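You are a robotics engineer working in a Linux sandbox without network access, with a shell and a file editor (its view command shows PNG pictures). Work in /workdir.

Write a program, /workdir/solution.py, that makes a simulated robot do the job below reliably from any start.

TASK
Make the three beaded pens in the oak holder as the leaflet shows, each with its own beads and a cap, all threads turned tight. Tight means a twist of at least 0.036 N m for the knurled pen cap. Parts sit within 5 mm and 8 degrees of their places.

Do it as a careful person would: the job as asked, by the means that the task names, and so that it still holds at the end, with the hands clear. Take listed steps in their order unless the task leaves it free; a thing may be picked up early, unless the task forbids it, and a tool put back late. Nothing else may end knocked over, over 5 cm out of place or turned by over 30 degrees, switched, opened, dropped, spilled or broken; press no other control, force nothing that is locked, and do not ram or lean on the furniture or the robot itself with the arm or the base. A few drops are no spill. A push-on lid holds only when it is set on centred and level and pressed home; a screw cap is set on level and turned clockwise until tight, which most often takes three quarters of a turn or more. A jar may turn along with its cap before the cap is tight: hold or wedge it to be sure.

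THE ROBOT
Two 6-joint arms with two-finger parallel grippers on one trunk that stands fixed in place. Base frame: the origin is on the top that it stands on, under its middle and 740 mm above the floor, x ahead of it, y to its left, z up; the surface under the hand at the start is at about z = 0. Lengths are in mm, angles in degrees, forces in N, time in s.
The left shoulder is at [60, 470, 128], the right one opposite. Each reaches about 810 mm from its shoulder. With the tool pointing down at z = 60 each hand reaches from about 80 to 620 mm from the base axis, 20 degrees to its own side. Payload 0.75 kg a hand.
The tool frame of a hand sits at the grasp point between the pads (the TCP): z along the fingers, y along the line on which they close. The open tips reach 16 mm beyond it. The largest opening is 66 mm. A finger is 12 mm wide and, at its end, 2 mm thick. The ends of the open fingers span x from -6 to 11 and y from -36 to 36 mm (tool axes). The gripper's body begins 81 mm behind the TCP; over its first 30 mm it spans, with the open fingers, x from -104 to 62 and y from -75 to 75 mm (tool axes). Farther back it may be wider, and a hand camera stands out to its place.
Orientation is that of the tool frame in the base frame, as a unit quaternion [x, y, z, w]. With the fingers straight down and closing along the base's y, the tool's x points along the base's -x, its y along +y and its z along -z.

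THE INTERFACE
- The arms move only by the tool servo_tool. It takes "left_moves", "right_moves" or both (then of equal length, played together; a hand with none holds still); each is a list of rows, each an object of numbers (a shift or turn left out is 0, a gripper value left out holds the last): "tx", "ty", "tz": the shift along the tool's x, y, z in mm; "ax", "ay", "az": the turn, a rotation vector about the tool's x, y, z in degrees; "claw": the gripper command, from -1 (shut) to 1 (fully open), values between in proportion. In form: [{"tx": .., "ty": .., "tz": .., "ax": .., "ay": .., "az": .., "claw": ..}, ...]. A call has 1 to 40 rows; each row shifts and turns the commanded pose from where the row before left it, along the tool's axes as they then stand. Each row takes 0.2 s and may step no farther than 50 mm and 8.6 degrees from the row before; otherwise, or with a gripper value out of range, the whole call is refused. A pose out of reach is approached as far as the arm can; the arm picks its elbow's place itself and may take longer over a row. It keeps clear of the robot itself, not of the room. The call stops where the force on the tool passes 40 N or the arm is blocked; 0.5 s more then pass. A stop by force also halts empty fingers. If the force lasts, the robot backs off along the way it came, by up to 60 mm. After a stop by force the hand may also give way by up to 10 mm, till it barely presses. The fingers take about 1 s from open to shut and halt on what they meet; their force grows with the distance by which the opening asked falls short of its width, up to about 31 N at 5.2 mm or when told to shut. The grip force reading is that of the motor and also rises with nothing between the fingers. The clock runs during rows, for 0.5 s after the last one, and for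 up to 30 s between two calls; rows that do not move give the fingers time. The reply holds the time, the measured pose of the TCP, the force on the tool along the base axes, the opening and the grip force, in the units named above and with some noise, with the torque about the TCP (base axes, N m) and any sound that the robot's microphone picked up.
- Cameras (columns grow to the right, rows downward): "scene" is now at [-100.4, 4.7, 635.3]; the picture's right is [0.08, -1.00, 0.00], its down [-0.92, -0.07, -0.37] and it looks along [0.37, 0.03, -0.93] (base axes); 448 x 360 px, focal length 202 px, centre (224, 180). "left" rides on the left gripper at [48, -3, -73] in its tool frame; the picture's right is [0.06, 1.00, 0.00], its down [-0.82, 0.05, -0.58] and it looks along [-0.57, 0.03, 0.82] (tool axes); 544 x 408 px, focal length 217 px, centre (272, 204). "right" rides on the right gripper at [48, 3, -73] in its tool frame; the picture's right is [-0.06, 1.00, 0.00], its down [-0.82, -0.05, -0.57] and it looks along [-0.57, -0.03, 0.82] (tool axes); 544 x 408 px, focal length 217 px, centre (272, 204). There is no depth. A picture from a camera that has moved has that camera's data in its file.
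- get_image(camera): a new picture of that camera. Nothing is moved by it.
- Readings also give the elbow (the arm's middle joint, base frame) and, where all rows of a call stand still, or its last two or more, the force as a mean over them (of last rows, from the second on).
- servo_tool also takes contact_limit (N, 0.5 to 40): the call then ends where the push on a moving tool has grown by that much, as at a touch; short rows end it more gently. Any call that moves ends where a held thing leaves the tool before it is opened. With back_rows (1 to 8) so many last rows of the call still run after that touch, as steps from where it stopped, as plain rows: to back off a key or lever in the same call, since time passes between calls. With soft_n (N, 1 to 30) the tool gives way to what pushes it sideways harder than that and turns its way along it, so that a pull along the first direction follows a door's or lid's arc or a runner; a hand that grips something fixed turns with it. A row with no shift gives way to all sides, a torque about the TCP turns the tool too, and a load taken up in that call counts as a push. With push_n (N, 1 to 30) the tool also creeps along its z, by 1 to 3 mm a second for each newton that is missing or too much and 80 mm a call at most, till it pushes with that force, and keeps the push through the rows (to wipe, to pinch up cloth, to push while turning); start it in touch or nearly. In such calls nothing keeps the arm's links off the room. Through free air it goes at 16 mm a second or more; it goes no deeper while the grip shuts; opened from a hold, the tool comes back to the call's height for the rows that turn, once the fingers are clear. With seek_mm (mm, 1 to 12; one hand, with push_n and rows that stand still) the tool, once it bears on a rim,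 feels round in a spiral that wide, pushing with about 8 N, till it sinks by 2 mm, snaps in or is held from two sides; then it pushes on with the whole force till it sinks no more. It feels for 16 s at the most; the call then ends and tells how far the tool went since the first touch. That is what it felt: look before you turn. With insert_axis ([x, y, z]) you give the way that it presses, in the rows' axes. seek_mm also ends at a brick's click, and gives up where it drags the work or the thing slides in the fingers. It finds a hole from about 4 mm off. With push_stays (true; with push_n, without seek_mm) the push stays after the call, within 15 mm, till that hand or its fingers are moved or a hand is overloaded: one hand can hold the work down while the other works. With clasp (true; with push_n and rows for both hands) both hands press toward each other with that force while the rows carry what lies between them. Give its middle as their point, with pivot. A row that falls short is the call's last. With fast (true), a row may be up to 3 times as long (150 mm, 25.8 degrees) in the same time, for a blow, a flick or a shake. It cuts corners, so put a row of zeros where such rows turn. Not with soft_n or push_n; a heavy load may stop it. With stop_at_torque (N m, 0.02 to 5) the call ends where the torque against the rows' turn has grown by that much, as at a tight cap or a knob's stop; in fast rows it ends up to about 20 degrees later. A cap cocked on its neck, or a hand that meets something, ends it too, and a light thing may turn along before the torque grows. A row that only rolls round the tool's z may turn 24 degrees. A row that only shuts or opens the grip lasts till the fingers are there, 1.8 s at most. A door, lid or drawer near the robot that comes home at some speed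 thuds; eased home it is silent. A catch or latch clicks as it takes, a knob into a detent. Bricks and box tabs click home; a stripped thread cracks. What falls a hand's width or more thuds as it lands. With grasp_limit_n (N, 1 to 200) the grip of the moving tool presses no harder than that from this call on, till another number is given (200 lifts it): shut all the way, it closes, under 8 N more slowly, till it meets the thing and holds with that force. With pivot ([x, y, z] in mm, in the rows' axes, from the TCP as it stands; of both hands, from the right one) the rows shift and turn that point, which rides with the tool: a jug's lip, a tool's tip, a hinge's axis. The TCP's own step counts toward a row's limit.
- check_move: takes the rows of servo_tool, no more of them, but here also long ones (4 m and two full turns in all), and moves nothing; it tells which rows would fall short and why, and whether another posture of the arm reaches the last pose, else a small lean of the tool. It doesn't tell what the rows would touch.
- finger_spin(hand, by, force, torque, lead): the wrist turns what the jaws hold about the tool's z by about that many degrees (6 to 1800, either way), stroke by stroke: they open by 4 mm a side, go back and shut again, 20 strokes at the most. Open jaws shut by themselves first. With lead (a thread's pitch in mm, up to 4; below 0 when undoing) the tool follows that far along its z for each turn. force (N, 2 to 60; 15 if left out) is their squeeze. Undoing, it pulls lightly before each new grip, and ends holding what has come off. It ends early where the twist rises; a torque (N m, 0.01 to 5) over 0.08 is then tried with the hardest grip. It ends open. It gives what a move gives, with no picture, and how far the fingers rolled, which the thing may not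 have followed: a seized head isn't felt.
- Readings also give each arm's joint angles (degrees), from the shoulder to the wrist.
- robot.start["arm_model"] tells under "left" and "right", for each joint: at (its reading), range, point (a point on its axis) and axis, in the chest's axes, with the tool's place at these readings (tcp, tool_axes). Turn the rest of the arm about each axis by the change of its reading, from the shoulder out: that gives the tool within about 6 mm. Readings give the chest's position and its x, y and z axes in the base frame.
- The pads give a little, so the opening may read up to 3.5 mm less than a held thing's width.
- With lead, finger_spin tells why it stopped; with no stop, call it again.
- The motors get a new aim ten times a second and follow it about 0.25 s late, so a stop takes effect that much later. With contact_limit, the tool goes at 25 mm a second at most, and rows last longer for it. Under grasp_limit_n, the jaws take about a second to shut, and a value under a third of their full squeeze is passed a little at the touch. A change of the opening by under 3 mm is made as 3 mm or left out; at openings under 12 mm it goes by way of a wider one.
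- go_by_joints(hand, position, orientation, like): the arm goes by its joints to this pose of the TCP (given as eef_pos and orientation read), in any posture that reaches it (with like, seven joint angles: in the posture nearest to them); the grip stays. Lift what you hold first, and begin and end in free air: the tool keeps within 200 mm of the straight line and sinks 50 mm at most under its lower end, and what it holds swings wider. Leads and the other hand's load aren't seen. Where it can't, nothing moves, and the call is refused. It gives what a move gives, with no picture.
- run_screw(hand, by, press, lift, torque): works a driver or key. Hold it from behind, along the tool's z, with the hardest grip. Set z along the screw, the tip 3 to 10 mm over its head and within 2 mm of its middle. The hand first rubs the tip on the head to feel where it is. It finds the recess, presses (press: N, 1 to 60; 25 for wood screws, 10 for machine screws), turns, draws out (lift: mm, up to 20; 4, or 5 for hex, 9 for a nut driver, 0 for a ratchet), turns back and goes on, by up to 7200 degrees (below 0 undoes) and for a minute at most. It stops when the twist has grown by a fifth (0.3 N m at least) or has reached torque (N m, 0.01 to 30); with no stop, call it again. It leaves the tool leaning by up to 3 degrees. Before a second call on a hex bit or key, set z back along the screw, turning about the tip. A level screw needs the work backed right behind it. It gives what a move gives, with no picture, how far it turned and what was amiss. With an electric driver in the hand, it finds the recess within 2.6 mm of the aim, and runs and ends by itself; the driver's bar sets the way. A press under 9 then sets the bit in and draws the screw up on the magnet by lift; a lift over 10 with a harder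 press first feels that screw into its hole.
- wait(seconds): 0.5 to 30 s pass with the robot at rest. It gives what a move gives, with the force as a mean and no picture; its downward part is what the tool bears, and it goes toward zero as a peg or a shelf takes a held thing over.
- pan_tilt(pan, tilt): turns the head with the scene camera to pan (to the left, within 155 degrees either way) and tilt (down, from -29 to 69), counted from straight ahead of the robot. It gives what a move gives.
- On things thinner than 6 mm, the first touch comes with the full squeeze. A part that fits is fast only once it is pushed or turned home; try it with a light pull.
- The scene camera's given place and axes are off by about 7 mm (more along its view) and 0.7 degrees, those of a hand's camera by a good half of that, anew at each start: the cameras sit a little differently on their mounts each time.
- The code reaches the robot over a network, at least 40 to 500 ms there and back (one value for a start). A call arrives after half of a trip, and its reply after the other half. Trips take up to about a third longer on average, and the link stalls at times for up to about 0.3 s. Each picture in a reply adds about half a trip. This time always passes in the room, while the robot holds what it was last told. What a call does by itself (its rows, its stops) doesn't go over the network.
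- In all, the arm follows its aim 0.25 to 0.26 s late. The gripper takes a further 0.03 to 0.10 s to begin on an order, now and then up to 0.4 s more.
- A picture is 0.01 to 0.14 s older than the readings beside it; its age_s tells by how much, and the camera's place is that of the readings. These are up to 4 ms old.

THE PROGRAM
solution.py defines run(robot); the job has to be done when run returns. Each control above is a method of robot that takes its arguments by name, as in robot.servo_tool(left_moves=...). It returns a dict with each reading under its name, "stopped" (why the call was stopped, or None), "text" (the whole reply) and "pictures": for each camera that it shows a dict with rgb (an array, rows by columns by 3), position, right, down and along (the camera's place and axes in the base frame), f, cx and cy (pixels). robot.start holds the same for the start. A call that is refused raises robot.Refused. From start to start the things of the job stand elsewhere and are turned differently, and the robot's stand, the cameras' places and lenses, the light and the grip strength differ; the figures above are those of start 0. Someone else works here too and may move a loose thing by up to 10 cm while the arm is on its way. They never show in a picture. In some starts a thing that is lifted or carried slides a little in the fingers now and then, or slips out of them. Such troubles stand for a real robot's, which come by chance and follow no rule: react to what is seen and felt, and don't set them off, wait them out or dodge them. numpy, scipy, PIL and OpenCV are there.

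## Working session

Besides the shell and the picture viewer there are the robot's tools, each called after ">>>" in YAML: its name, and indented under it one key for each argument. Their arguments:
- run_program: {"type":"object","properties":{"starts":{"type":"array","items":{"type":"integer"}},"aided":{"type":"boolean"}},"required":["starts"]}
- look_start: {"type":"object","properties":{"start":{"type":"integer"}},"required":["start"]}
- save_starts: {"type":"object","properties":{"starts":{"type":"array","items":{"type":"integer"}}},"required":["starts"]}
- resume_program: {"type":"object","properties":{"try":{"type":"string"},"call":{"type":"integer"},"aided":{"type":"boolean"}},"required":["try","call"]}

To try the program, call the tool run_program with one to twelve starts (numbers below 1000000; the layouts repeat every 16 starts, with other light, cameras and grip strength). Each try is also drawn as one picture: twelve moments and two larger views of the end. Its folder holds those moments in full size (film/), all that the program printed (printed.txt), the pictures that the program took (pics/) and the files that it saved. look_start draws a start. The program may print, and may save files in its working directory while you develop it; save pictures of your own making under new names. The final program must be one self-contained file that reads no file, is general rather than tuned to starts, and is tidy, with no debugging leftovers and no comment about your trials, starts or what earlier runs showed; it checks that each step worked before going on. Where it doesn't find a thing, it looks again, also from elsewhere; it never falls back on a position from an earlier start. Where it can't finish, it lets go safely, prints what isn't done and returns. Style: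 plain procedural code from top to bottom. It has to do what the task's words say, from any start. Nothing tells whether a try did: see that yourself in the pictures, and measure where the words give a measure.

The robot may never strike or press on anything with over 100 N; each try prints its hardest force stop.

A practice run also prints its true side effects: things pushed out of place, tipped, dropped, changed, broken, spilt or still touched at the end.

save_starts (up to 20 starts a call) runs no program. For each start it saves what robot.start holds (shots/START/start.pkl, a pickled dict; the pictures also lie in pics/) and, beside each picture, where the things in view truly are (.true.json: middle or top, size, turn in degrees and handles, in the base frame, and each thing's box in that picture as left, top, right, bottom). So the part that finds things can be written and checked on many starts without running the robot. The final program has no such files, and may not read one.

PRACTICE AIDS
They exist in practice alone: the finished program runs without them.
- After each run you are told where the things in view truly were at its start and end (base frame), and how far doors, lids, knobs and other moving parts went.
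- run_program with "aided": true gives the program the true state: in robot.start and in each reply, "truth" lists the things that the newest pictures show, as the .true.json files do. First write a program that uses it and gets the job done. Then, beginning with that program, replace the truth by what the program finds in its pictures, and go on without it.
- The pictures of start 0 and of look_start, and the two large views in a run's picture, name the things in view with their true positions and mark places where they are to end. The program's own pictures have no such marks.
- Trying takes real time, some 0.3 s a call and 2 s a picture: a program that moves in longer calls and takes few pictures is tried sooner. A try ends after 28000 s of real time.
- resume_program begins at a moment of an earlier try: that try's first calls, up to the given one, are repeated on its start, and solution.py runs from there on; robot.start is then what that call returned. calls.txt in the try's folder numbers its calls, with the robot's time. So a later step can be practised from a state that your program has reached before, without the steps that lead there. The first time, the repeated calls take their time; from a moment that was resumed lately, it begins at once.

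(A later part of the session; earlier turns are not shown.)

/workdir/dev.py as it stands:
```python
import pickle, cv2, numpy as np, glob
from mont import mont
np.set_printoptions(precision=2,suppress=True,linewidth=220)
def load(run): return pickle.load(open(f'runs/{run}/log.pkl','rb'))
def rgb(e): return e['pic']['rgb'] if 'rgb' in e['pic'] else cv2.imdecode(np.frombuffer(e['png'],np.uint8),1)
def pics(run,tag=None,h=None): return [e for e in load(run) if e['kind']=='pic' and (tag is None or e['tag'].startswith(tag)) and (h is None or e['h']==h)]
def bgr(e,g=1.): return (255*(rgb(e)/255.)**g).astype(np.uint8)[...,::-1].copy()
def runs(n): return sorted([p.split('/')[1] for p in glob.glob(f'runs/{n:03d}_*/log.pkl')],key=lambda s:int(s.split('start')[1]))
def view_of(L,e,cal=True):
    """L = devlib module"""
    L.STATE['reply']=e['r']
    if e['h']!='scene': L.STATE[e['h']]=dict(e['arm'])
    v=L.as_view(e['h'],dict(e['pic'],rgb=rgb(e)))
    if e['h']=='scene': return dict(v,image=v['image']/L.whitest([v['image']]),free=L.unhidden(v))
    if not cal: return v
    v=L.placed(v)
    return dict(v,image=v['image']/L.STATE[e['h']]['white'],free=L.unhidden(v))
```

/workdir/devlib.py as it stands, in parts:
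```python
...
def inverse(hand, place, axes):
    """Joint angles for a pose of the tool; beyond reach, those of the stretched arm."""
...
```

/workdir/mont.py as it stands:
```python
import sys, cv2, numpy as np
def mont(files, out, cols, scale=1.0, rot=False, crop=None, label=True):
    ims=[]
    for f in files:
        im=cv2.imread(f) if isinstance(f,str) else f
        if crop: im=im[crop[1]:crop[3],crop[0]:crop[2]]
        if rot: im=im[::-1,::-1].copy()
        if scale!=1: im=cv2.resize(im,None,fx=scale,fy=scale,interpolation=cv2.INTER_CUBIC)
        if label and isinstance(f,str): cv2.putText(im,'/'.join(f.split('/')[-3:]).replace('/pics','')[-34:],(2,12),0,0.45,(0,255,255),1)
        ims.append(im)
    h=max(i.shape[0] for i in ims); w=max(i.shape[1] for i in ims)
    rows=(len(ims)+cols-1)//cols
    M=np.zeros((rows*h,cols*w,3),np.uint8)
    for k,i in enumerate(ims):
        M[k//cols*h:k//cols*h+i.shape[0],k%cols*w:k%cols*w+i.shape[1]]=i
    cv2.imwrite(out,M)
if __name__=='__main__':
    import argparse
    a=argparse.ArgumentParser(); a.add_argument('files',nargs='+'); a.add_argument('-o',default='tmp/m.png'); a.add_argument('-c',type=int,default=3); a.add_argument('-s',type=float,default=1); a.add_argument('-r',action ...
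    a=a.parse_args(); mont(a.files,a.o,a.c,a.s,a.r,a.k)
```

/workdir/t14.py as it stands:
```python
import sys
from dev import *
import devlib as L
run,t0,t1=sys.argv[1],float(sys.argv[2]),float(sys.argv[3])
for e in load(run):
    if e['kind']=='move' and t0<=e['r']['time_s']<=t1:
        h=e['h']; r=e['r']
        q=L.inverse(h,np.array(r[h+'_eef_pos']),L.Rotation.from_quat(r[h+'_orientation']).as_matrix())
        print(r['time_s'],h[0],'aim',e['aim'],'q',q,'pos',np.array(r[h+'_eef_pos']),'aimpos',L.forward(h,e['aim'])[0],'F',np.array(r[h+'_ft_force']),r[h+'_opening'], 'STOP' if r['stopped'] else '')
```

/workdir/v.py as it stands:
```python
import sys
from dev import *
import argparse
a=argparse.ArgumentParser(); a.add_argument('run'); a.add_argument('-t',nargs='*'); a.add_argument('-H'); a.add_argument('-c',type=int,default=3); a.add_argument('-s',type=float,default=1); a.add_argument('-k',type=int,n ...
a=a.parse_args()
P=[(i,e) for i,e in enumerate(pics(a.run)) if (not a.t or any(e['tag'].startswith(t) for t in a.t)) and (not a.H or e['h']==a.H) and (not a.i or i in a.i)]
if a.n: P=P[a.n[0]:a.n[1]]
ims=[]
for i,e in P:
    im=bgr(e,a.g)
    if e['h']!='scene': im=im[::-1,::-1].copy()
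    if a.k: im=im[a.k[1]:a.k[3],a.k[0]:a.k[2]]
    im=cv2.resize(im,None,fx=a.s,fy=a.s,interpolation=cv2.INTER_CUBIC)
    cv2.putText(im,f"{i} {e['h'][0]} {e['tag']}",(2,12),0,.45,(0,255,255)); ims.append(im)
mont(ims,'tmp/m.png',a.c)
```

```bash
cd /workdir; grep '   dip' runs/033_start6/out.txt | awk '$1>1420 && $1<1470'; python t14.py 033_start6 1425 1475 | cut -c1-200; python v.py 033_start6 -t 'rod pink cap' 'peck cap' -c 4 -g .8 -n 0 12 -s .75
```

```text
1434.5    dip 8 3.17 [ 0.93 -1.18 -3.17]
1436.2    dip 12 3.37 [ 1.8  -1.19 -3.37]
1462.7    dip 8 3.09 [ 0.83  0.22 -3.09]
1464.3    dip 12 3.11 [ 1.74 -0.28 -3.11]
1426.2 l aim [  70.53   34.95   53.83  -25.71   70.69 -126.34] q [  70.78   34.99   54.63  -25.35   70.95 -125.83] pos [329.9 -58.2 171. ] aimpos [334.1  -59.66 177.3 ] F [-0.8 -0.5  3.8] 13.0 
1428.5 l aim [  70.51   35.02   53.71  -25.71   70.69 -126.41] q [  70.83   35.06   55.02  -25.6    70.35 -125.49] pos [330.1 -59.1 168.7] aimpos [334.4  -59.91 177.36] F [-1.7  0.4  1.7] 13.0 
1430.7 l aim [  70.49   35.11   53.53  -25.69   70.79 -126.48] q [  70.54   35.43   54.15  -25.26   70.88 -126.08] pos [332.5 -59.  169.5] aimpos [334.66 -60.08 177.49] F [-0.1 -0.7  3.3] 13.0 
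1432.9 l aim [  70.5    35.13   53.48  -25.7    70.77 -126.48] q [  70.71   35.49   54.05  -25.42   70.93 -125.89] pos [331.4 -59.8 169.6] aimpos [334.68 -60.3  177.57] F [-1.2  2.8  2.3] 13.0 
1434.5 l aim [  70.69   35.89   53.24  -25.62   70.84 -126.3 ] q [  70.7    35.76   54.14  -25.58   70.33 -126.03] pos [332.3 -61.5 167.2] aimpos [333.11 -62.28 171.1 ] F [ 1.3 -1.3  5.1] 13.0 
1436.2 l aim [  70.69   36.28   53.24  -25.62   70.84 -126.3 ] q [  70.67   36.11   53.54  -25.69   70.84 -126.21] pos [333.2 -61.5 167. ] aimpos [333.2  -62.55 167.09] F [-4.3 10.7  3.6] 13.0 
1438.3 l aim [  70.59   35.57   49.23  -25.21   74.08 -127.91] q [  70.68   36.26   50.33  -25.58   74.19 -127.32] pos [333.6 -59.3 182.3] aimpos [334.2  -61.55 195.97] F [-4.9 12.8 -3.6] 13.0 
1440.0 l aim [  70.42   24.47   67.9   -26.3    66.58 -124.09] q [  70.54   26.59   67.64  -26.02   67.02 -124.58] pos [320.3 -24.3 176.5] aimpos [321.34 -22.1  196.17] F [  4.7 -13.5   1.4] 13.0 
1443.0 l aim [  74.94   28.98   62.15  -27.17   70.21 -120.93] q [  74.86   29.57   62.23  -27.     70.41 -121.19] pos [289.3 -50.  180. ] aimpos [289.07 -50.55 186.78] F [-0.3 -0.8  3.9] 13.0 
1446.3 l aim [  75.57   38.47   43.43  -26.49   77.71 -123.6 ] q [  75.49   40.83   43.42  -26.14   77.88 -124.1 ] pos [293.6 -88.7 175.4] aimpos [293.29 -86.82 200.66] F [  4.9 -20.7   3.4] 13.0 
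1449.7 l aim [  70.59   36.06   51.49  -25.69   71.74 -126.48] q [  70.62   36.83   51.25  -25.08   72.01 -126.24] pos [333.6 -64.7 172.1] aimpos [335.31 -63.58 179.75] F [ 0.3 -1.4  3. ] 13.0 
1451.8 l aim [  70.95   36.12   51.75  -26.04   71.63 -126.46] q [  71.32   36.7    51.86  -26.05   71.9  -125.76] pos [329.2 -65.7 171. ] aimpos [332.79 -64.67 178.03] F [-1.  -1.6  3.5] 13.0 
1454.1 l aim [  70.77   36.21   51.58  -25.73   71.62 -126.69] q [  70.92   36.49   52.27  -25.51   71.41 -125.97] pos [331.3 -64.7 170.3] aimpos [333.73 -64.7  177.72] F [-0.8 -0.5  2.4] 13.0 
1456.4 l aim [  70.79   36.35   51.33  -25.71   71.78 -126.78] q [  70.71   36.81   51.6   -25.37   71.73 -126.95] pos [333.4 -64.8 170.8] aimpos [333.66 -65.04 177.75] F [-1.3  0.5  3.8] 13.0 
1458.7 l aim [  70.86   36.37   51.31  -25.72   71.83 -126.59] q [  71.05   36.67   51.81  -25.56   71.88 -126.24] pos [330.4 -65.1 171. ] aimpos [333.08 -65.29 177.64] F [-0.1  0.1  3.7] 13.0 
1461.0 l aim [  70.84   36.41   51.25  -25.69   71.83 -126.59] q [  70.99   36.88   51.52  -25.55   71.95 -126.23] pos [331.3 -65.5 170.6] aimpos [333.21 -65.42 177.52] F [-0.8 -1.3  3.8] 13.0 
1462.7 l aim [  71.02   37.18   50.95  -25.57   71.93 -126.38] q [  70.98   37.21   51.55  -25.73   71.9  -126.23] pos [331.9 -65.6 167.3] aimpos [331.57 -67.42 171.09] F [-4.7 14.7  2.1] 13.0 
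1464.3 l aim [  71.02   37.57   50.95  -25.57   71.93 -126.38] q [  70.98   37.58   50.93  -25.9    72.28 -126.35] pos [332.8 -66.1 167.3] aimpos [331.66 -67.68 167.08] F [-4.6 13.4  3.1] 13.0 
1466.6 l aim [  70.85   36.97   46.57  -25.51   75.43 -127.91] q [  70.96   37.78   47.73  -25.56   75.05 -127.36] pos [333.  -65.6 182.1] aimpos [334.27 -65.79 197.41] F [-5.5 15.8 -3.7] 13.0 
1468.4 l aim [  70.22   24.13   68.04  -26.36   66.41 -123.91] q [  70.99   26.31   68.21  -25.97   66.39 -123.7 ] pos [315.9 -26.4 176.1] aimpos [323.06 -20.86 198.79] F [  3.8 -16.5   0.1] 13.0 
1471.3 l aim [  74.75   28.69   62.1   -27.25   70.25 -121.03] q [  74.21   29.12   61.98  -27.68   70.75 -121.02] pos [297.1 -46.  186.7] aimpos [290.99 -49.43 190.01] F [ 1.1 -1.2  8.1] 12.8 
1473.9 l aim [  75.58   38.81   43.47  -26.19   77.64 -123.76] q [  74.84   39.57   43.97  -26.47   77.67 -124.16] pos [300.3 -84.  185.8] aimpos [292.42 -87.73 196.56] F [ 3.3 -8.7  8.3] 13.0 
```

View /workdir/tmp/m.png

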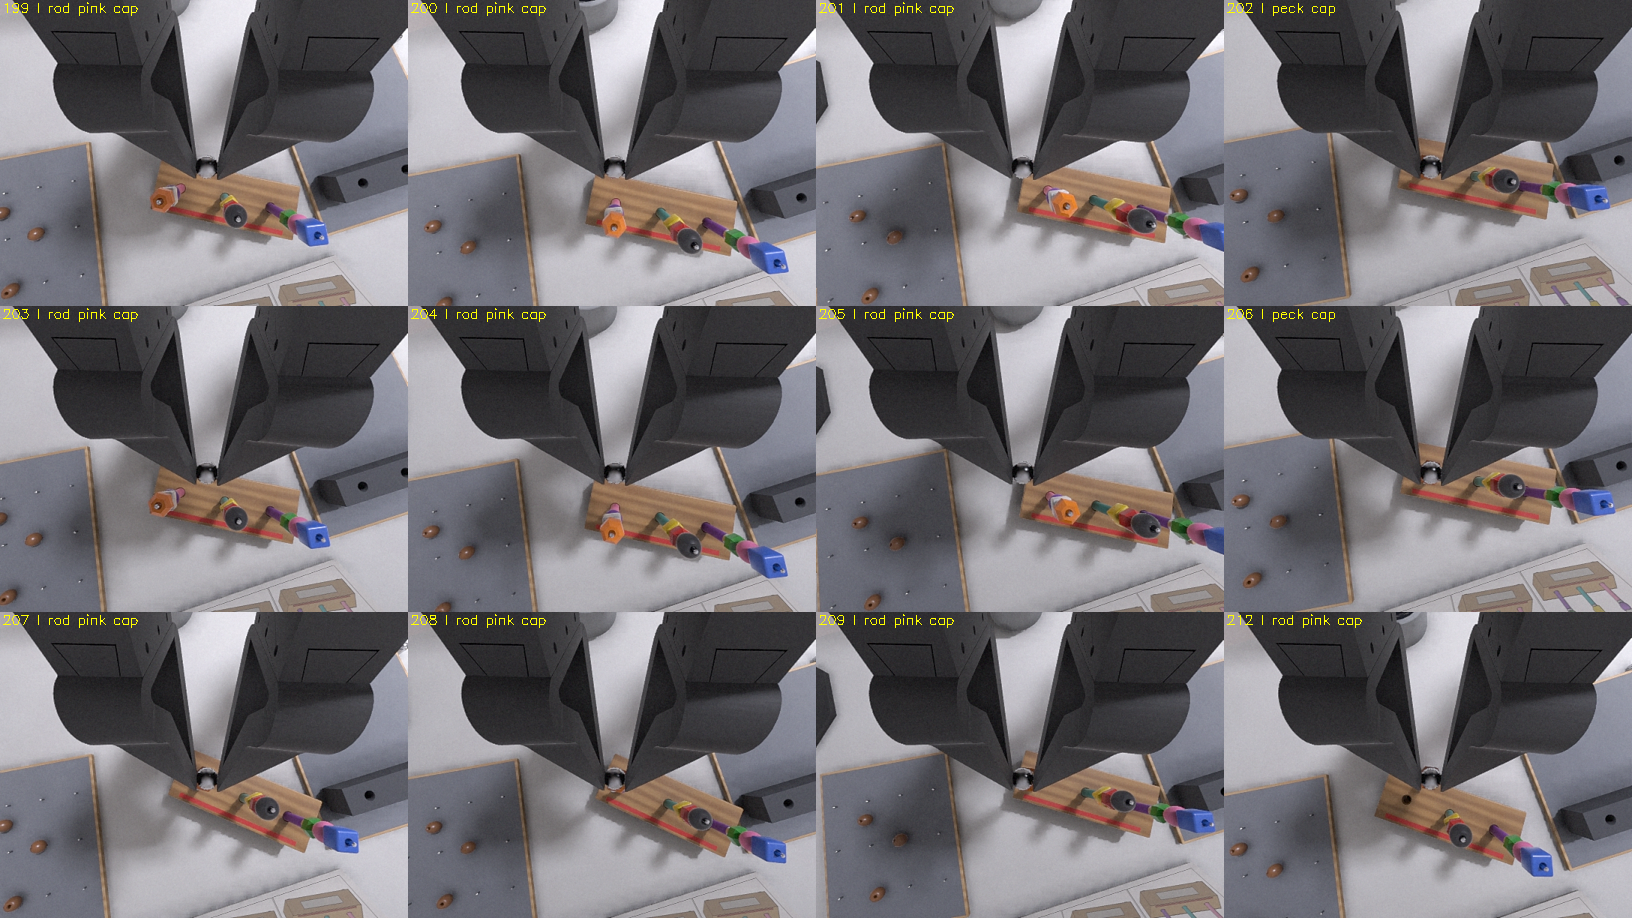

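```bash
cd /workdir; python v.py 033_start6 -i 199 201 202 203 205 206 207 209 -c 4 -g .7 -k 230 180 320 270 -s 4; python - <<'E'
from dev import *
import devlib as L
for i,e in enumerate(pics('033_start6')):
    if 199<=i<=209:
        v=view_of(L,e); p,a=v['tool']
        T=[t for t in e['truth'] if t['name'].endswith('cap') and t['centre'][2]>100 or t['name'].startswith('pink pen') or t['name'].startswith('orange')]
        print(i,e['tag'],p,p+a@L.HELD,[(t['name'],t['centre'],t['tilt']) for t in T])
E
```

```text
199 rod pink cap [321.8  -13.89 171.95] [328.79 -16.4  164.62] [('pink pen blank', [341.0, -59.0, 74.0], 0), ('orange faceted bead', [341.0, -60.0, 130.0], 180), ('knurled pen cap', [327.0, -17.0, 164.0], 0)]
200 rod pink cap [293.39 -42.14 173.58] [300.36 -44.7  166.24] [('pink pen blank', [341.0, -59.0, 74.0], 0), ('orange faceted bead', [341.0, -60.0, 130.0], 180), ('knurled pen cap', [299.0, -45.0, 165.0], 1)]
201 rod pink cap [299.55 -78.76 168.84] [306.57 -81.27 161.53] [('pink pen blank', [341.0, -59.0, 74.0], 0), ('orange faceted bead', [341.0, -60.0, 130.0], 180), ('knurled pen cap', [305.0, -82.0, 160.0], 0)]
202 peck cap [339.01 -53.59 160.43] [346.06 -56.09 153.14] [('pink pen blank', [342.0, -60.0, 74.0], 1), ('orange faceted bead', [343.0, -61.0, 130.0], 179), ('knurled pen cap', [345.0, -57.0, 151.0], 2)]
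203 rod pink cap [324.6  -14.68 170.36] [331.59 -17.16 163.01] [('pink pen blank', [342.0, -60.0, 74.0], 1), ('orange faceted bead', [342.0, -61.0, 130.0], 179), ('knurled pen cap', [330.0, -18.0, 160.0], 1)]
204 rod pink cap [294.51 -41.87 172.71] [301.52 -44.42 165.4 ] [('pink pen blank', [342.0, -60.0, 74.0], 1), ('orange faceted bead', [342.0, -61.0, 130.0], 179), ('knurled pen cap', [300.0, -45.0, 162.0], 2)]
205 rod pink cap [299.66 -81.34 169.4 ] [306.64 -83.88 162.06] [('pink pen blank', [342.0, -60.0, 74.0], 1), ('orange faceted bead', [342.0, -61.0, 130.0], 179), ('knurled pen cap', [304.0, -85.0, 158.0], 2)]
206 peck cap [338.45 -57.96 160.89] [345.51 -60.43 153.61] [('pink pen blank', [342.0, -60.0, 74.0], 1), ('orange faceted bead', [343.0, -62.0, 130.0], 179), ('knurled pen cap', [344.0, -61.0, 148.0], 1)]
207 rod pink cap [320.5  -17.66 169.69] [327.47 -20.21 162.35] [('pink pen blank', [324.0, -26.0, 83.0], 4), ('orange faceted bead', [325.0, -23.0, 139.0], 176), ('knurled pen cap', [326.0, -21.0, 157.0], 4)]
208 rod pink cap [302.21 -37.87 179.76] [309.36 -40.35 172.56] [('pink pen blank', [315.0, -33.0, 93.0], 8), ('orange faceted bead', [309.0, -40.0, 148.0], 172), ('knurled pen cap', [308.0, -41.0, 166.0], 8)]
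209 rod pink cap [306.44 -76.98 179.  ] [313.51 -79.53 171.75] [('pink pen blank', [316.0, -66.0, 92.0], 12), ('orange faceted bead', [312.0, -77.0, 147.0], 168), ('knurled pen cap', [311.0, -80.0, 165.0], 11)]
```

View /workdir/tmp/m.png

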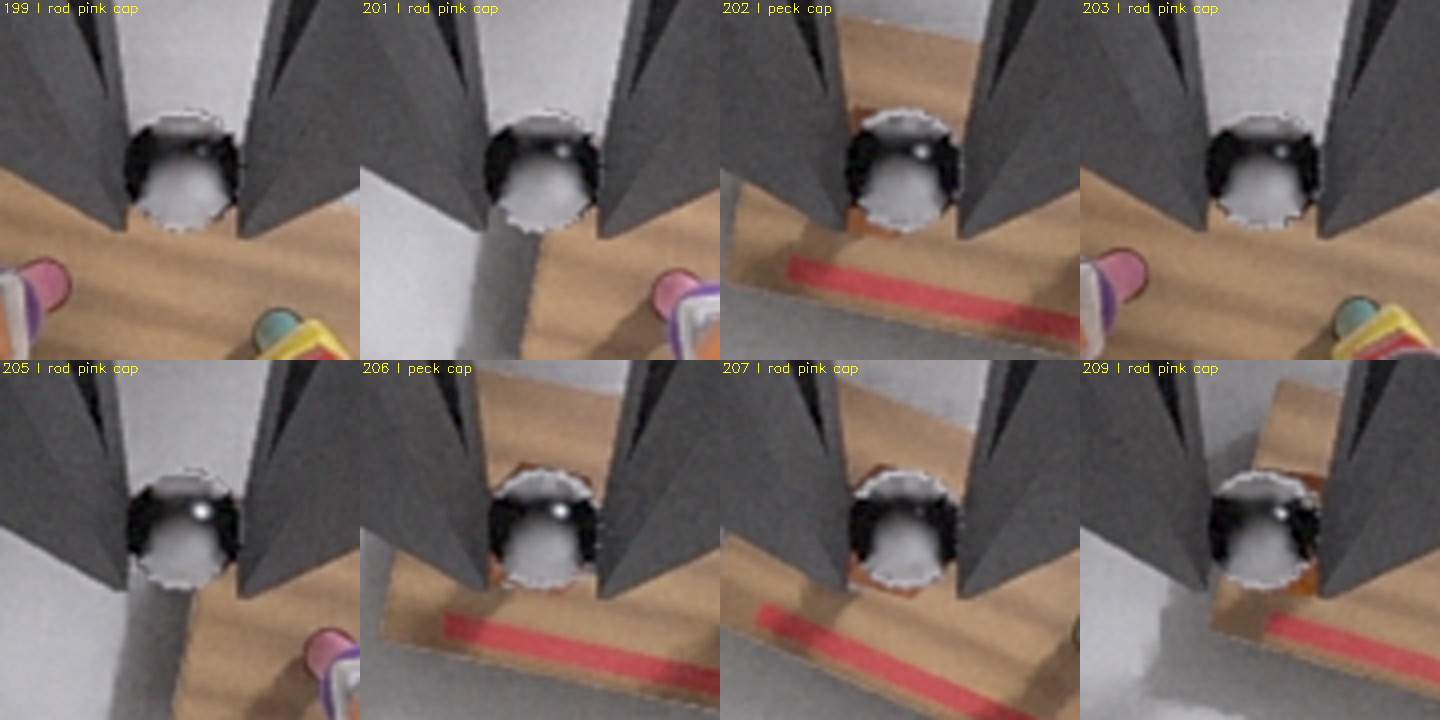

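```bash
cd /workdir; for s in 0 1 3 4 5 7 8 12; do echo == $s; grep -e TROUBLE -e STOP -e text -e 'no way' -e 'tight route' -e real runs/033_start$s/out.txt | cut -c1-170; done
```

```text
== 0
3202.9 real 3242.53 cpu 73.91 pics 309 moves 985
== 1
 884.1 no way: the left hand has no way to [177. 300.   8.]
2317.7 real 2356.35 cpu 51.36 pics 260 moves 817
== 3
1313.3 no way: the left hand has no way to [120. 339.   8.]
1635.2 TROUBLE in close_pen the left hand does not get to its place
1877.5 TROUBLE in close_pen the left hand does not get to its place
2603.1 real 2545.8 cpu 77.24 pics 305 moves 905
== 4
 811.7 TROUBLE in put_on the right hand has no way to [ 125. -548.   12.]
1017.8 no way: the right hand has no way to [ 471. -346.    8.]
1418.0 TROUBLE in close_pen the right hand does not get to its place
1631.1 TROUBLE in close_pen the left hand does not get to its place
1995.1 TROUBLE in close_pen the left hand does not get to its place
2541.7 TROUBLE in close_pen the left hand does not get to its place
2855.2 TROUBLE in close_pen the left hand does not get to its place
3044.9 TROUBLE in close_pen the left hand does not get to its place
3208.0 TROUBLE in close_pen the left hand does not get to its place
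3600.9 TROUBLE in close_pen the left hand does not get to its place
4564.2 real 4407.06 cpu 181.7 pics 494 moves 1462
== 5
 656.1 TROUBLE in put_on the purple part does not go onto the rod
1705.4 TROUBLE in put_on the black part does not go onto the rod
2655.0 TROUBLE in close_pen the right hand does not get to its place
3012.6 TROUBLE in close_pen the right hand does not get to its place
3908.2 real 3783.38 cpu 114.34 pics 461 moves 1409
== 7
 381.1 TROUBLE in insert_pen the purple pen does not go into its hole
2285.2 TROUBLE in close_pen the right hand does not get to its place
2612.4    text: stopped in row 19 (right hand): the held thing left the tool; the commanded pose is now the measured one
2624.1 TROUBLE in close_pen the right arm was stopped: stopped in row 19 (right hand): the held thing left the tool; the commanded pose is now the measured one
3421.3 real 3228.36 cpu 93.19 pics 336 moves 986
== 8
 591.5 TROUBLE in put_on no green part was found
1516.6 TROUBLE in put_on the black part does not go onto the rod
1860.0 TROUBLE in put_on the left hand has no way to [ 94. 372.  12.]
2412.2 TROUBLE in close_pen the left hand does not get to its place
3894.2 real 3563.71 cpu 102.6 pics 405 moves 1211
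== 12
1931.5 TROUBLE in close_pen the left hand does not get to its place
2349.2 real 2239.33 cpu 60.45 pics 270 moves 825
```

```bash
cd /workdir; for s in 0 1 3 4 5 7 8 12; do echo == $s; grep -A1 ' peck ' runs/033_start$s/out.txt | grep -v '^--' | paste - - | sed -e 's/\[(.*blank.,//' -e "s/('err', array(//" | awk '{printf "%s %s aside %s sunk %s h %s |", $1,$3,$9,$11,$13; for(i=18;i<=NF;i++) printf " %s",$i; print ""}' | awk '$2=="cap" || $6<16' | sed 's/truth//' | cut -c1-130; done
```

```text
== 0
891.7 black aside 0.0 sunk 12.13 h 152.43 |  [284.0, -16.0, 74.0], -31.0, 1)] [ 0.05, -0.78, 1.09]), 16)
1064.1 cap aside 4.5 sunk 5.52 h 158.66 |  [326.0, -29.0, 74.0], 70.0, 1)] [0.42, 0.42, 0.36]), 1)
1091.2 cap aside 0.0 sunk 8.58 h 156.29 |  [326.0, -29.0, 74.0], 70.0, 1)] [0.67, 0.21, 1. ]), 1)
1996.7 cap aside 4.5 sunk 7.03 h 157.15 |  [267.0, -33.0, 74.0], -26.0, 1)] [ 0.05, -0.45, -1.17]), 0)
2022.1 cap aside 0.0 sunk 10.54 h 154.75 |  [267.0, -34.0, 74.0], -27.0, 2)] [-0.4 , -0.58, -0.64]), 2)
2479.1 cap aside 4.5 sunk 7.1 h 158.14 |  [206.0, -36.0, 74.0], -112.0, 1)] [ 1.04, -0.23, -0.07]), 2)
2503.4 cap aside 0.0 sunk 8.69 h 155.75 |  [206.0, -36.0, 74.0], -112.0, 1)] [ 0.27, -0.14, 0.51]), 1)
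== 1
726.7 orange aside 0.0 sunk 11.2 h 157.86 |  [312.0, -32.0, 74.0], -166.0, 1)] [-0.59, -0.02, -0.38]), 1)
974.0 cap aside 4.5 sunk 5.99 h 157.79 |  [312.0, -33.0, 74.0], -166.0, 1)] [-0.05, -1.16, -0.47]), 1)
996.0 cap aside 0.0 sunk 8.41 h 155.38 |  [312.0, -32.0, 74.0], -166.0, 0)] [-0.22, -1.68, 0.06]), 0)
1495.1 cap aside 4.5 sunk 7.37 h 157.56 |  [347.0, 16.0, 74.0], -89.0, 1)] [ 0.39, -1.59, 0.2 ]), 0)
1516.0 cap aside 0.0 sunk 9.84 h 155.47 |  [347.0, 16.0, 74.0], -89.0, 2)] [ 0.57, -1.85, 0.05]), 1)
1939.9 cap aside 4.5 sunk 6.22 h 157.63 |  [382.0, 64.0, 74.0], -103.0, 1)] [-0.12, -0.37, -0.68]), 1)
1968.2 cap aside 0.0 sunk 9.18 h 155.37 |  [382.0, 65.0, 74.0], -103.0, 1)] [-0.26, 0.03, 0.04]), 1)
== 3
392.9 purple aside 0.0 sunk 15.59 h 148.12 |  [381.0, 34.0, 74.0], 41.0, 1)] [-0.63, 1.48, -0.19]), 10)
942.1 cap aside 4.5 sunk 7.18 h 157.73 |  [367.0, -2.0, 74.0], 42.0, 2)] [0.84, 0.86, 0.47]), 0)
966.6 cap aside 0.0 sunk 9.45 h 155.47 |  [367.0, -1.0, 74.0], 42.0, 1)] [0.77, 1.82, 0.14]), 1)
1409.9 cap aside 4.5 sunk 4.79 h 160.5 |  [313.0, 25.0, 74.0], 35.0, 1)] [0.04, 0.04, 2.3 ]), 2)
1436.0 cap aside 0.0 sunk 7.1 h 158.18 |  [313.0, 25.0, 74.0], 36.0, 1)] [-0.1 , 0.02, 2.92]), 1)
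2168.6 cap aside 4.5 sunk 6.53 h 159.16 |  [260.0, 50.0, 74.0], -131.0, 2)] [-0.21, -0.13, 0.88]), 2)
2188.2 cap aside 0.0 sunk 5.99 h 159.31 |  [260.0, 51.0, 74.0], -130.0, 2)] [ 0.64, -0.5 , 0.97]), 1)
2209.0 cap aside 0.0 sunk 8.65 h 156.65 |  [260.0, 50.0, 74.0], -130.0, 2)] [0.05, 0.11, 1.32]), 2)
== 4
1149.2 cap aside 4.5 sunk 5.08 h 159.11 |  [435.0, -5.0, 74.0], 152.0, 1)] [0.68, 0.41, 0.81]), 1)
1181.8 cap aside 0.0 sunk 8.0 h 156.59 |  [436.0, -6.0, 74.0], 152.0, 3)] [0.41, 0.6 , 1.28]), 3)
2377.0 cap aside 4.5 sunk 6.43 h 157.77 |  [380.0, 21.0, 74.0], 35.0, 2)] [0.59, 0.34, 0.53]), 2)
2408.7 cap aside 0.0 sunk 8.03 h 155.37 |  [380.0, 21.0, 74.0], 36.0, 2)] [-0.05, 0.04, 0.08]), 2)
3494.7 cap aside 4.5 sunk 7.41 h 157.51 |  [327.0, 47.0, 74.0], 175.0, 1)] [ 1.2 , 0.89, -0.73]), 1)
3519.8 cap aside 0.0 sunk 9.92 h 155.0 |  [327.0, 47.0, 74.0], 176.0, 1)] [ 1.55, 0.43, -0.3 ]), 1)
== 5
403.4 purple aside 0.0 sunk 9.77 h 152.1 |  [288.0, 29.0, 74.0], 57.0, 1)] [ 2.18, -0.17, 1.74]), 12)
427.6 purple aside 0.0 sunk 12.33 h 153.34 |  [288.0, 30.0, 74.0], 55.0, 2)] [ 2.05, -0.36, 4.98]), 11)
454.3 purple aside 0.0 sunk 9.78 h 155.5 |  [288.0, 30.0, 74.0], 55.0, 2)] [ 2.8 , -0.15, 7.17]), 11)
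478.9 purple aside 0.0 sunk 9.65 h 154.92 |  [288.0, 30.0, 74.0], 54.0, 2)] [2.32, 0.3 , 7.58]), 11)
499.7 purple aside 0.0 sunk 8.06 h 157.22 |  [288.0, 28.0, 74.0], 54.0, 0)] [ 3. , -0.18, 7.92]), 11)
520.7 purple aside 0.0 sunk 8.27 h 157.01 |  [288.0, 29.0, 74.0], 54.0, 1)] [2.29, 0.39, 7.71]), 11)
539.3 purple aside 0.0 sunk -0.3 h 164.88 |  [288.0, 28.0, 74.0], 54.0, 1)] [2.66, 0.4 , 7.67]), 10)
568.3 purple aside 0.0 sunk 8.08 h 157.2 |  [289.0, 29.0, 74.0], 54.0, 2)] [2.3 , 0.14, 7.89]), 11)
586.5 purple aside 0.0 sunk -1.75 h 164.73 |  [289.0, 28.0, 74.0], 53.0, 2)] [ 2.22, -0.39, 7.53]), 10)
604.7 purple aside 0.0 sunk -1.79 h 164.06 |  [288.0, 28.0, 74.0], 52.0, 1)] [2.54, 0.57, 7.86]), 14)
633.8 purple aside 0.0 sunk 7.82 h 156.76 |  [288.0, 30.0, 74.0], 56.0, 2)] [ 2.75, -0.38, 6.47]), 13)
654.5 purple aside 0.0 sunk 7.57 h 158.1 |  [288.0, 30.0, 74.0], 57.0, 2)] [2.63, 0.12, 6.8 ]), 16)
1378.0 black aside 0.0 sunk 13.3 h 151.23 |  [333.0, -11.0, 74.0], -109.0, 0)] [ 1.03, -0.47, 0.92]), 13)
1408.4 black aside 0.0 sunk 13.37 h 151.15 |  [333.0, -11.0, 74.0], -127.0, 1)] [ 1.13, -0.74, 0.85]), 13)
1438.8 black aside 0.0 sunk 12.17 h 151.26 |  [333.0, -11.0, 74.0], -132.0, 0)] [ 1.14, -0.61, 0.96]), 13)
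1463.1 black aside 0.0 sunk 13.13 h 150.7 |  [333.0, -11.0, 74.0], -139.0, 1)] [ 0.81, -0.29, 1.36]), 11)
1485.3 black aside 0.0 sunk 13.88 h 149.94 |  [333.0, -10.0, 74.0], -139.0, 2)] [ 1.68, -0.71, 1.58]), 11)
1515.3 black aside 0.0 sunk 12.9 h 150.52 |  [333.0, -11.0, 74.0], -138.0, 1)] [ 0.51, -0.35, 1.2 ]), 11)
1549.9 black aside 0.0 sunk 12.98 h 149.34 |  [334.0, -10.0, 74.0], -139.0, 2)] [ 1.07, -0.3 , 0.98]), 11)
1580.2 black aside 0.0 sunk 15.08 h 149.44 |  [334.0, -10.0, 74.0], -139.0, 2)] [ 1.17, -0.17, 1.07]), 11)
1604.7 black aside 0.0 sunk 11.45 h 153.17 |  [333.0, -11.0, 74.0], -139.0, 1)] [ 1.35, -0. , 3.87]), 10)
1640.7 black aside 0.0 sunk 11.02 h 152.01 |  [334.0, -11.0, 74.0], -139.0, 1)] [0.71, 0.02, 3.71]), 9)
1669.2 black aside 0.0 sunk 12.17 h 151.66 |  [333.0, -10.0, 74.0], -139.0, 1)] [ 0.8 , -0.57, 3.31]), 9)
1703.8 black aside 0.0 sunk 12.97 h 150.45 |  [333.0, -10.0, 74.0], -138.0, 2)] [ 0.88, -0.28, 4.09]), 9)
1975.0 cap aside 4.5 sunk 5.98 h 158.49 |  [288.0, 28.0, 74.0], 53.0, 1)] [ 0.8 , -0.25, 0.19]), 1)
1998.3 cap aside 0.0 sunk 7.95 h 155.82 |  [288.0, 27.0, 74.0], 53.0, 2)] [0.96, 0.17, 0.51]), 2)
2474.8 cap aside 4.5 sunk 6.63 h 158.0 |  [332.0, -11.0, 74.0], -138.0, 0)] [1.03, 0.77, 0.72]), 1)
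2501.6 cap aside 0.0 sunk 8.76 h 155.87 |  [333.0, -11.0, 74.0], -138.0, 0)] [0.6 , 0.92, 0.56]), 1)
3452.8 cap aside 4.5 sunk 7.11 h 157.39 |  [378.0, -52.0, 74.0], 113.0, 0)] [ 0.5 , 0.42, -0.94]), 1)
3472.9 cap aside 0.0 sunk 9.89 h 154.61 |  [378.0, -52.0, 74.0], 113.0, 1)] [ 0.6 , 1.28, -0.7 ]), 1)
== 7
1396.3 cap aside 4.5 sunk 6.43 h 157.78 |  [370.0, -45.0, 74.0], -146.0, 1)] [ 1.07, 0.64, -0.54]), 1)
1421.9 cap aside 0.0 sunk 7.72 h 155.29 |  [370.0, -45.0, 74.0], -146.0, 2)] [ 1.18, 0.33, -0.06]), 2)
1936.9 cap aside 4.5 sunk 7.32 h 157.17 |  [314.0, -64.0, 74.0], -12.0, 1)] [ 2.56, 0.75, -1.09]), 1)
1968.4 cap aside 0.0 sunk 9.16 h 154.62 |  [314.0, -65.0, 74.0], -11.0, 1)] [ 2.35, 0.92, -0.67]), 1)
2905.1 cap aside 4.5 sunk 6.87 h 157.73 |  [258.0, -88.0, 74.0], -6.0, 1)] [ 2.93, -0.93, -0.59]), 0)
2936.7 cap aside 0.0 sunk 10.14 h 155.16 |  [258.0, -89.0, 74.0], -5.0, 2)] [ 2.22, -0.34, -0.23]), 2)
== 8
1168.9 black aside 0.0 sunk 13.51 h 149.91 |  [282.0, 48.0, 74.0], 85.0, 1)] [ 0.25, 0.3 , -1.53]), 17)
1200.8 black aside 0.0 sunk 14.71 h 149.82 |  [282.0, 48.0, 74.0], 85.0, 2)] [ 0.05, 0.23, -1.6 ]), 16)
1225.1 black aside 0.0 sunk 8.0 h 156.52 |  [282.0, 48.0, 74.0], 88.0, 2)] [-0.12, 0.26, 4.15]), 16)
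1255.6 black aside 0.0 sunk 14.61 h 149.91 |  [282.0, 48.0, 74.0], 87.0, 1)] [ 0.03, -0.4 , -1.52]), 16)
1288.8 black aside 0.0 sunk 8.01 h 156.62 |  [282.0, 48.0, 74.0], 86.0, 2)] [ 0.85, 0.07, -1.74]), 16)
1322.7 black aside 0.0 sunk 14.91 h 150.01 |  [282.0, 48.0, 74.0], 87.0, 2)] [ 0.33, -0.84, -1.46]), 16)
1348.8 black aside 0.0 sunk 13.52 h 149.9 |  [282.0, 47.0, 74.0], 92.0, 1)] [-0.05, -0.12, -1.55]), 16)
1376.8 black aside 0.0 sunk 13.61 h 149.81 |  [282.0, 48.0, 74.0], 86.0, 1)] [ 0.18, -0.4 , -1.63]), 16)
1403.9 black aside 0.0 sunk 6.12 h 156.9 |  [283.0, 49.0, 74.0], 86.0, 2)] [ 0.44, -0.3 , -1.47]), 16)
1449.8 black aside 0.0 sunk 14.5 h 149.72 |  [283.0, 48.0, 74.0], 77.0, 2)] [ 0.78, -0.56, -1.69]), 16)
1482.2 black aside 0.0 sunk 14.51 h 149.72 |  [283.0, 49.0, 74.0], 74.0, 2)] [ 0.64, 0.33, -1.69]), 16)
1514.4 black aside 0.0 sunk 14.71 h 149.81 |  [282.0, 48.0, 74.0], 59.0, 1)] [ 0.26, 0.32, -1.61]), 16)
1977.6 blue aside 0.0 sunk 8.8 h 156.88 |  [223.0, 42.0, 74.0], -109.0, 2)] [ 0.81, 1.04, -1.48]), 1)
2077.0 cap aside 4.5 sunk 7.25 h 157.63 |  [342.0, 53.0, 74.0], 53.0, 1)] [ 0.51, -2.04, 0.35]), 1)
2107.5 cap aside 0.0 sunk 9.35 h 154.82 |  [342.0, 53.0, 74.0], 53.0, 1)] [-0.42, -2.18, -0.42]), 1)
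2985.5 cap aside 4.5 sunk 7.88 h 157.77 |  [284.0, 47.0, 74.0], 69.0, 2)] [ 0.01, -0.6 , -0.5 ]), 1)
3017.8 cap aside 0.0 sunk 9.56 h 155.28 |  [285.0, 47.0, 74.0], 68.0, 2)] [-0.03, -0.04, -0.05]), 1)
3495.4 cap aside 4.5 sunk 7.05 h 157.56 |  [225.0, 39.0, 74.0], -109.0, 2)] [-1.02, 0.52, -0.81]), 0)
3521.7 cap aside 0.0 sunk 9.68 h 154.94 |  [225.0, 40.0, 74.0], -108.0, 2)] [-0.14, 0.23, -0.52]), 2)
== 12
947.7 cap aside 4.5 sunk 6.51 h 157.7 |  [273.0, 76.0, 74.0], 53.0, 1)] [-1.29, 0.22, 0.39]), 0)
971.5 cap aside 0.0 sunk 9.96 h 155.35 |  [273.0, 75.0, 74.0], 53.0, 2)] [-0.72, 0.47, -0.03]), 2)
1363.1 cap aside 4.5 sunk 7.07 h 157.53 |  [328.0, 51.0, 74.0], -72.0, 2)] [0.14, 1.32, 0.23]), 1)
1400.8 cap aside 0.0 sunk 9.51 h 155.01 |  [328.0, 51.0, 74.0], -72.0, 2)] [ 0.33, 0.51, -0.33]), 1)
1817.1 cap aside 4.5 sunk 6.97 h 157.22 |  [383.0, 28.0, 74.0], 0.0, 1)] [-0.62, -0.46, -0.04]), 1)
1837.1 cap aside 0.0 sunk 9.42 h 155.07 |  [383.0, 28.0, 74.0], 0.0, 1)] [-1.19, -0.26, -0.22]), 1)
```

```bash
cd /workdir; python t14.py 033_start4 1618 1634 | cut -c1-200; echo; python t14.py 033_start12 1918 1934 | cut -c1-200; echo; grep -v -e '   dip' -e 'peaks' -e 'rod terms' runs/033_start7/out.txt | awk '$1>340 && $1<420 || $1>2580 && $1<2660' | cut -c1-260
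```

```text
1618.2 l aim [ 58.4   36.82  50.33 -22.73  71.9   48.93] q [ 58.77  37.69  50.62 -22.6   71.91  48.66] pos [432.5  -3.5 163.9] aimpos [436.    -1.07 175.09] F [ 3.7 -6.5  3.9] 31.7 
1620.1 l aim [ 58.32  37.    50.33 -22.7   71.99  48.86] q [ 58.51  38.19  49.32 -22.29  72.82  48.15] pos [434.7  -3.  165.7] aimpos [436.53  -0.43 173.05] F [ 1.3 -0.7  4. ] 31.7 
1621.6 l aim [ 58.51  36.92  48.68 -22.45  72.69  48.28] q [ 58.55  38.42  48.36 -22.17  73.44  48.02] pos [434.7  -4.  168.6] aimpos [435.67  -3.7  183.44] F [-7.   9.5 -3.4] 31.7 
1622.9 l aim [ 58.55  38.93  39.32 -21.6   79.75  45.31] q [ 58.56  39.14  41.02 -21.83  79.43  46.1 ] pos [434.7  -2.8 200.5] aimpos [435.41  -4.9  212.83] F [-10.6  17.3  -6. ] 31.7 
1628.3 l aim [  7.81 -17.27  99.25  -0.36  96.69   4.64] q [  8.02 -16.69  99.7   -0.4   96.57   5.11] pos [328.1 433.6 269.1] aimpos [327.59 434.53 274.22] F [ 6.8 -1.7  4.4] 31.7 
1629.8 r aim [  38.13   31.86   95.81  103.73   41.08 -124.5 ] q [  38.     33.08   96.3   103.74   40.77 -124.42] pos [441.  -11.3  84.1] aimpos [441.5   -8.28 100.4 ] F [ 2.6  0.3 -1.5] 31.7 
1631.1 r aim [  33.73   24.22  105.27  102.17   44.23 -126.  ] q [  34.19   26.14  105.13  102.23   43.82 -125.76] pos [430.1 -55.   99.9] aimpos [432.26 -57.53 117.78] F [ 7.3  5.6 -3.8] 31.7 

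1919.2 l aim [54.86 35.23 48.9  -4.95 88.57 23.34] q [55.19 36.08 49.19 -4.99 88.59 23.04] pos [385.7  32.1 161.8] aimpos [388.28  33.58 171.52] F [ 3.1 -5.1  3.6] 32.0 
1921.1 l aim [54.83 35.37 48.85 -4.91 88.61 23.4 ] q [55.21 36.07 48.81 -4.84 89.01 23.29] pos [384.9  31.9 163.8] aimpos [388.43  33.55 170.41] F [ 2.8 -4.   4.3] 32.0 
1922.6 l aim [55.21 34.75 48.33 -4.68 89.   23.23] q [55.16 36.12 48.79 -4.86 89.14 23.24] pos [385.1  32.5 163.4] aimpos [384.71  31.25 178.97] F [ 0.   0.2 -1.3] 32.0 
1923.9 l aim [55.16 36.9  39.35 -4.71 96.27 22.46] q [55.15 36.66 41.75 -4.81 95.56 23.05] pos [383.4  34.7 194.9] aimpos [384.97  31.69 205.51] F [-11.7  14.9  -6.8] 32.0 
1928.7 l aim [  6.73 -17.32  99.59  -1.11  98.24   4.78] q [  7.16 -16.37  99.64  -1.26  98.01   4.94] pos [324.9 441.1 268. ] aimpos [322.09 442.95 272.67] F [ 7.5 -1.1  3.8] 32.0 
1930.2 r aim [  39.09   39.99   80.01   81.18   60.38 -114.94] q [  39.03   41.4    80.57   80.79   60.13 -114.94] pos [393.2  20.5  78.2] aimpos [394.7   23.31  96.75] F [ 3.2  0.4 -2.2] 31.7 
1931.5 r aim [  33.63   35.37   84.3    78.61   64.82 -115.9 ] q [  33.73   37.53   84.16   78.33   64.53 -115.45] pos [410.6 -23.3  95.5] aimpos [410.93 -23.51 116.23] F [11.1  7.4 -4.7] 31.7 

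 343.1 PEN IN teal [  1.6  -0.6 141.5] 1.71
 352.8 look at pen purple [  3.3   2.4 152.1] 1.78 [0.85] ('err', array([-1.91,  0.47,  1.1 ]), 0)
 361.9 arrive 2 [ 0.87  0.28 -0.02]
 363.8 grip pen 9.9 height -0.53
 369.3 find holder [ 0.   -0.06  0.07] 79.0
 377.6 arrive 2 [0.58 0.68 0.26]
 379.2 insert [ 1.21 -0.17  2.35]
 381.1 insert [ 1.51 -0.95  5.27]
 381.1 TROUBLE in insert_pen the purple pen does not go into its hole
 393.5 arrive 2 [ 0.39  1.89 -0.68]
 405.6 PEN IN purple [ -7.3  -0.7 146.8] 0.72
2583.3 arrive 2 [ 0.3   0.53 -1.21]
2592.2 stroke 800 spot [ 1.92 -0.14 10.06] [ 1.9  -1.41 10.39] 12.9 9.9 [] 0.21 0.17
2605.8 arrive 3 [ 0.72 -0.89  1.49]
2612.4    text: stopped in row 19 (right hand): the held thing left the tool; the commanded pose is now the measured one
2624.1 TROUBLE in close_pen the right arm was stopped: stopped in row 19 (right hand): the held thing left the tool; the commanded pose is now the measured one
2638.2 THREADED cap 1.03 0.98 [  1.    0.9 146. ] ('err', array([2.04, 0.11, 0.  ]), 1)
```

```bash
cd /workdir; grep -v -e '   dip' -e 'rod terms' runs/033_start8/out.txt | awk '$1>540 && $1<720 || $1>1850 && $1<1870' | grep -A1 -e examine -e TROUB -e 'found green' -e 'found blue'| cut -c1-220; grep -A1 'found green' runs/033_start8/out.txt | head -3
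```

```text
 591.5 examine green [ 163.45 -270.1    15.  ] clear 0.39 colour 0.33 [ 0.07 -0.05  1.  ] 0.22 [0. 0. 1.] ('err', array([ 87.58, -26.66,   7.  ]), 0)
 591.5 TROUBLE in put_on no green part was found
 602.1 THREADED green 0.42 0.0 [-0.5  3.6 98. ] ('err', array([143.72, 285.92,  90.  ]), 0)
--
 692.6 found blue
 692.6    peaks [(0.94, 321.0, -312.0)]
--
 692.6 found green
 692.6    peaks [(0.88, 78.0, -242.0)]
--
 716.9 examine green [  77.3 -243.7    9.6] clear 1.01 colour 0.99 [0. 0. 1.] 0.62 [0. 0. 1.] ('err', array([ 1.43, -0.26,  1.6 ]), 0)
 716.9    on table 1.6
1855.4 examine black [ 347.5  -161.75    7.4 ] clear 0.85 colour 0.65 [ 0.22 -0.13  0.97] 0.23 [0. 0. 1.] ('err', array([  66.2 , -209.43, -122.6 ]), 1)
1860.0 TROUBLE in put_on the left hand has no way to [ 94. 372.  12.]
 202.4 found green
 202.4    peaks [(0.91, 164.0, -268.0)]
--
```

```bash
cd /workdir; cat > t26.py <<'E'
import sys
from dev import *
import devlib as L
run,t0,t1=sys.argv[1],float(sys.argv[2]),float(sys.argv[3])
for e in load(run):
    if e['kind']=='move' and t0<=e['r']['time_s']<=t1:
        h=e['h']; r=e['r']
        q=L.inverse(h,np.array(r[h+'_eef_pos']),L.Rotation.from_quat(r[h+'_orientation']).as_matrix())
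        print(r['time_s'],h[0],'q',q[:3],q[5].round(),'lead',e['aim']-q,'z',r[h+'_eef_pos'][2],'F',np.array(r[h+'_ft_force']),r[h+'_opening'], 'STOP' if r['stopped'] else '')
E
python t26.py 033_start4 1590 1622; echo; python t26.py 033_start12 1895 1922;  grep -v -e '   dip' -e 'rod terms' runs/033_start8/out.txt | awk '$1>1500 && $1<1560 || $1>1600 && $1<1900' | grep -e examine -e TROUB -e THREAD -e arrive| cut -c1-200
```

```text
1590.1 l q [42.88 47.97 32.69] -69.0 lead [-0.51 -0.49 -1.59  0.24  0.28 -0.28] z 157.3 F [-15.8  12.2  -1. ] 12.9 
1593.3 l q [42.71 48.31 31.92] -69.0 lead [ 0.2  -1.51 -0.32 -0.18 -0.33  0.07] z 157.7 F [-1.4  0.8 -1.3] 31.9 
1598.0 l q [58.49 37.77 50.85] 48.0 lead [ 0.38 -0.41 -1.29 -0.73  0.18  0.59] z 161.0 F [-8.4 15.  -2.8] 31.9 
1600.0 l q [58.53 37.91 50.83] 49.0 lead [-0.18 -1.43 -0.43 -0.27  0.05  0.32] z 160.4 F [  7.1 -12.1   3.9] 31.9 
1601.5 l q [58.55 37.82 51.13] 49.0 lead [-0.02 -1.17 -0.95  0.07  0.2  -0.03] z 160.0 F [  7.2 -11.1   4. ] 12.7 
1606.4 l q [42.84 48.87 30.63] -68.0 lead [-0.38 -1.   -0.62  0.11 -0.34 -0.3 ] z 159.2 F [-15.4  13.5   0. ] 12.7 
1609.6 l q [42.81 48.68 30.48] -68.0 lead [ 0.05 -1.39 -0.13  0.4  -0.38  0.03] z 161.1 F [-3.8  4.6 -1. ] 31.7 
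1614.3 l q [58.59 37.78 51.12] 49.0 lead [ 0.28 -0.42 -1.56 -0.5   0.37  0.36] z 159.7 F [-8.2 15.  -4. ] 31.7 
1616.2 l q [58.55 37.71 50.7 ] 49.0 lead [-0.2  -1.23 -0.3  -0.21 -0.19  0.4 ] z 163.1 F [  6.2 -10.2   3.2] 31.7 
1618.2 l q [58.77 37.69 50.62] 49.0 lead [-0.37 -0.87 -0.29 -0.14 -0.01  0.27] z 163.9 F [ 3.7 -6.5  3.9] 31.7 
1620.1 l q [58.51 38.19 49.32] 48.0 lead [-0.19 -1.19  1.01 -0.41 -0.83  0.72] z 165.7 F [ 1.3 -0.7  4. ] 31.7 
1621.6 l q [58.55 38.42 48.36] 48.0 lead [-0.04 -1.5   0.32 -0.27 -0.75  0.26] z 168.6 F [-7.   9.5 -3.4] 31.7 

1897.4 l q [55.06 36.11 49.48] 23.0 lead [ 0.31 -0.35 -1.34 -0.06  0.    0.27] z 159.7 F [-10.3  15.7  -5.7] 32.0 
1899.4 l q [55.18 36.17 49.61] 23.0 lead [-0.33 -1.55 -0.63  0.24  0.04  0.08] z 158.6 F [  9.7 -15.6   4.1] 32.0 
1900.9 l q [55.15 36.05 49.85] 23.0 lead [ 0.03 -1.2  -0.71  0.15  0.27 -0.16] z 158.5 F [  8.5 -13.3   6.2] 13.0 
1905.6 l q [50.95 42.3  38.59] -80.0 lead [-0.23 -0.06 -2.28  0.11  1.   -0.49] z 158.3 F [-13.5  15.5  -1.9] 13.0 
1908.8 l q [50.96 42.62 37.85] -80.0 lead [-0.02 -1.7   0.24  0.09 -0.69  0.21] z 159.2 F [-5.1  6.2 -2.7] 32.0 
1913.5 l q [54.98 35.9  49.65] 23.0 lead [ 0.39 -0.15 -1.51 -0.28  0.44  0.33] z 160.8 F [-5.2  8.9 -1.2] 32.0 
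1915.4 l q [55.1  36.11 49.04] 23.0 lead [-0.25 -1.49 -0.06 -0.05 -0.21  0.08] z 162.2 F [  7.5 -11.9   3.8] 32.0 
1917.3 l q [55.11 36.08 49.21] 23.0 lead [-0.25 -1.07 -0.22 -0.09 -0.08  0.2 ] z 161.6 F [ 6.9 -9.7  4.2] 32.0 
1919.2 l q [55.19 36.08 49.19] 23.0 lead [-0.33 -0.85 -0.29  0.04 -0.02  0.31] z 161.8 F [ 3.1 -5.1  3.6] 32.0 
1921.1 l q [55.21 36.07 48.81] 23.0 lead [-0.38 -0.7   0.04 -0.07 -0.4   0.11] z 163.8 F [ 2.8 -4.   4.3] 32.0 
1506.3 arrive 6 [0.51 0.3  1.4 ]
1516.6 TROUBLE in put_on the black part does not go onto the rod
1534.7 arrive 1 [ 0.02 -0.55  0.76]
1548.2 THREADED black 0.61 0.0 [ -2.6   0.  130. ] ('err', array([-178.27,  191.94,  114.  ]), 0)
1673.2 examine black [ 456.1  -146.35   16.2 ] clear 0.98 colour 0.96 [0.05 0.07 1.  ] 0.62 [0. 0. 1.] ('err', array([0.75, 0.03, 0.2 ]), 0)
1683.7 arrive 3 [-0.9  -0.34  0.75]
1715.4 arrive 4 [ 0.27 -0.44  0.53]
1730.4 THREADED black 1.19 0.78 [  1.1   1.6 130. ] ('err', array([-0.67, -0.06,  0.  ]), 1)
1846.1 examine black [ 277.1 -217.5    8.6] clear 0.78 colour 0.62 [ 0.31 -0.14  0.94] 0.22 [0. 0. 1.] ('err', array([  -4.2 , -265.18, -121.4 ]), 1)
1855.4 examine black [ 347.5  -161.75    7.4 ] clear 0.85 colour 0.65 [ 0.22 -0.13  0.97] 0.23 [0. 0. 1.] ('err', array([  66.2 , -209.43, -122.6 ]), 1)
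1860.0 TROUBLE in put_on the left hand has no way to [ 94. 372.  12.]
1870.1 THREADED black 1.11 0.85 [  1.3   1.2 130. ] ('err', array([-0.37, -0.73,  0.  ]), 1)
1883.5 examine blue [ 321.25 -313.3     8.4 ] clear 1.07 colour 0.98 [0.41 0.09 0.91] -0.03 [0. 0. 1.] ('err', array([ 1.  , -0.18,  0.4 ]), 90)
```

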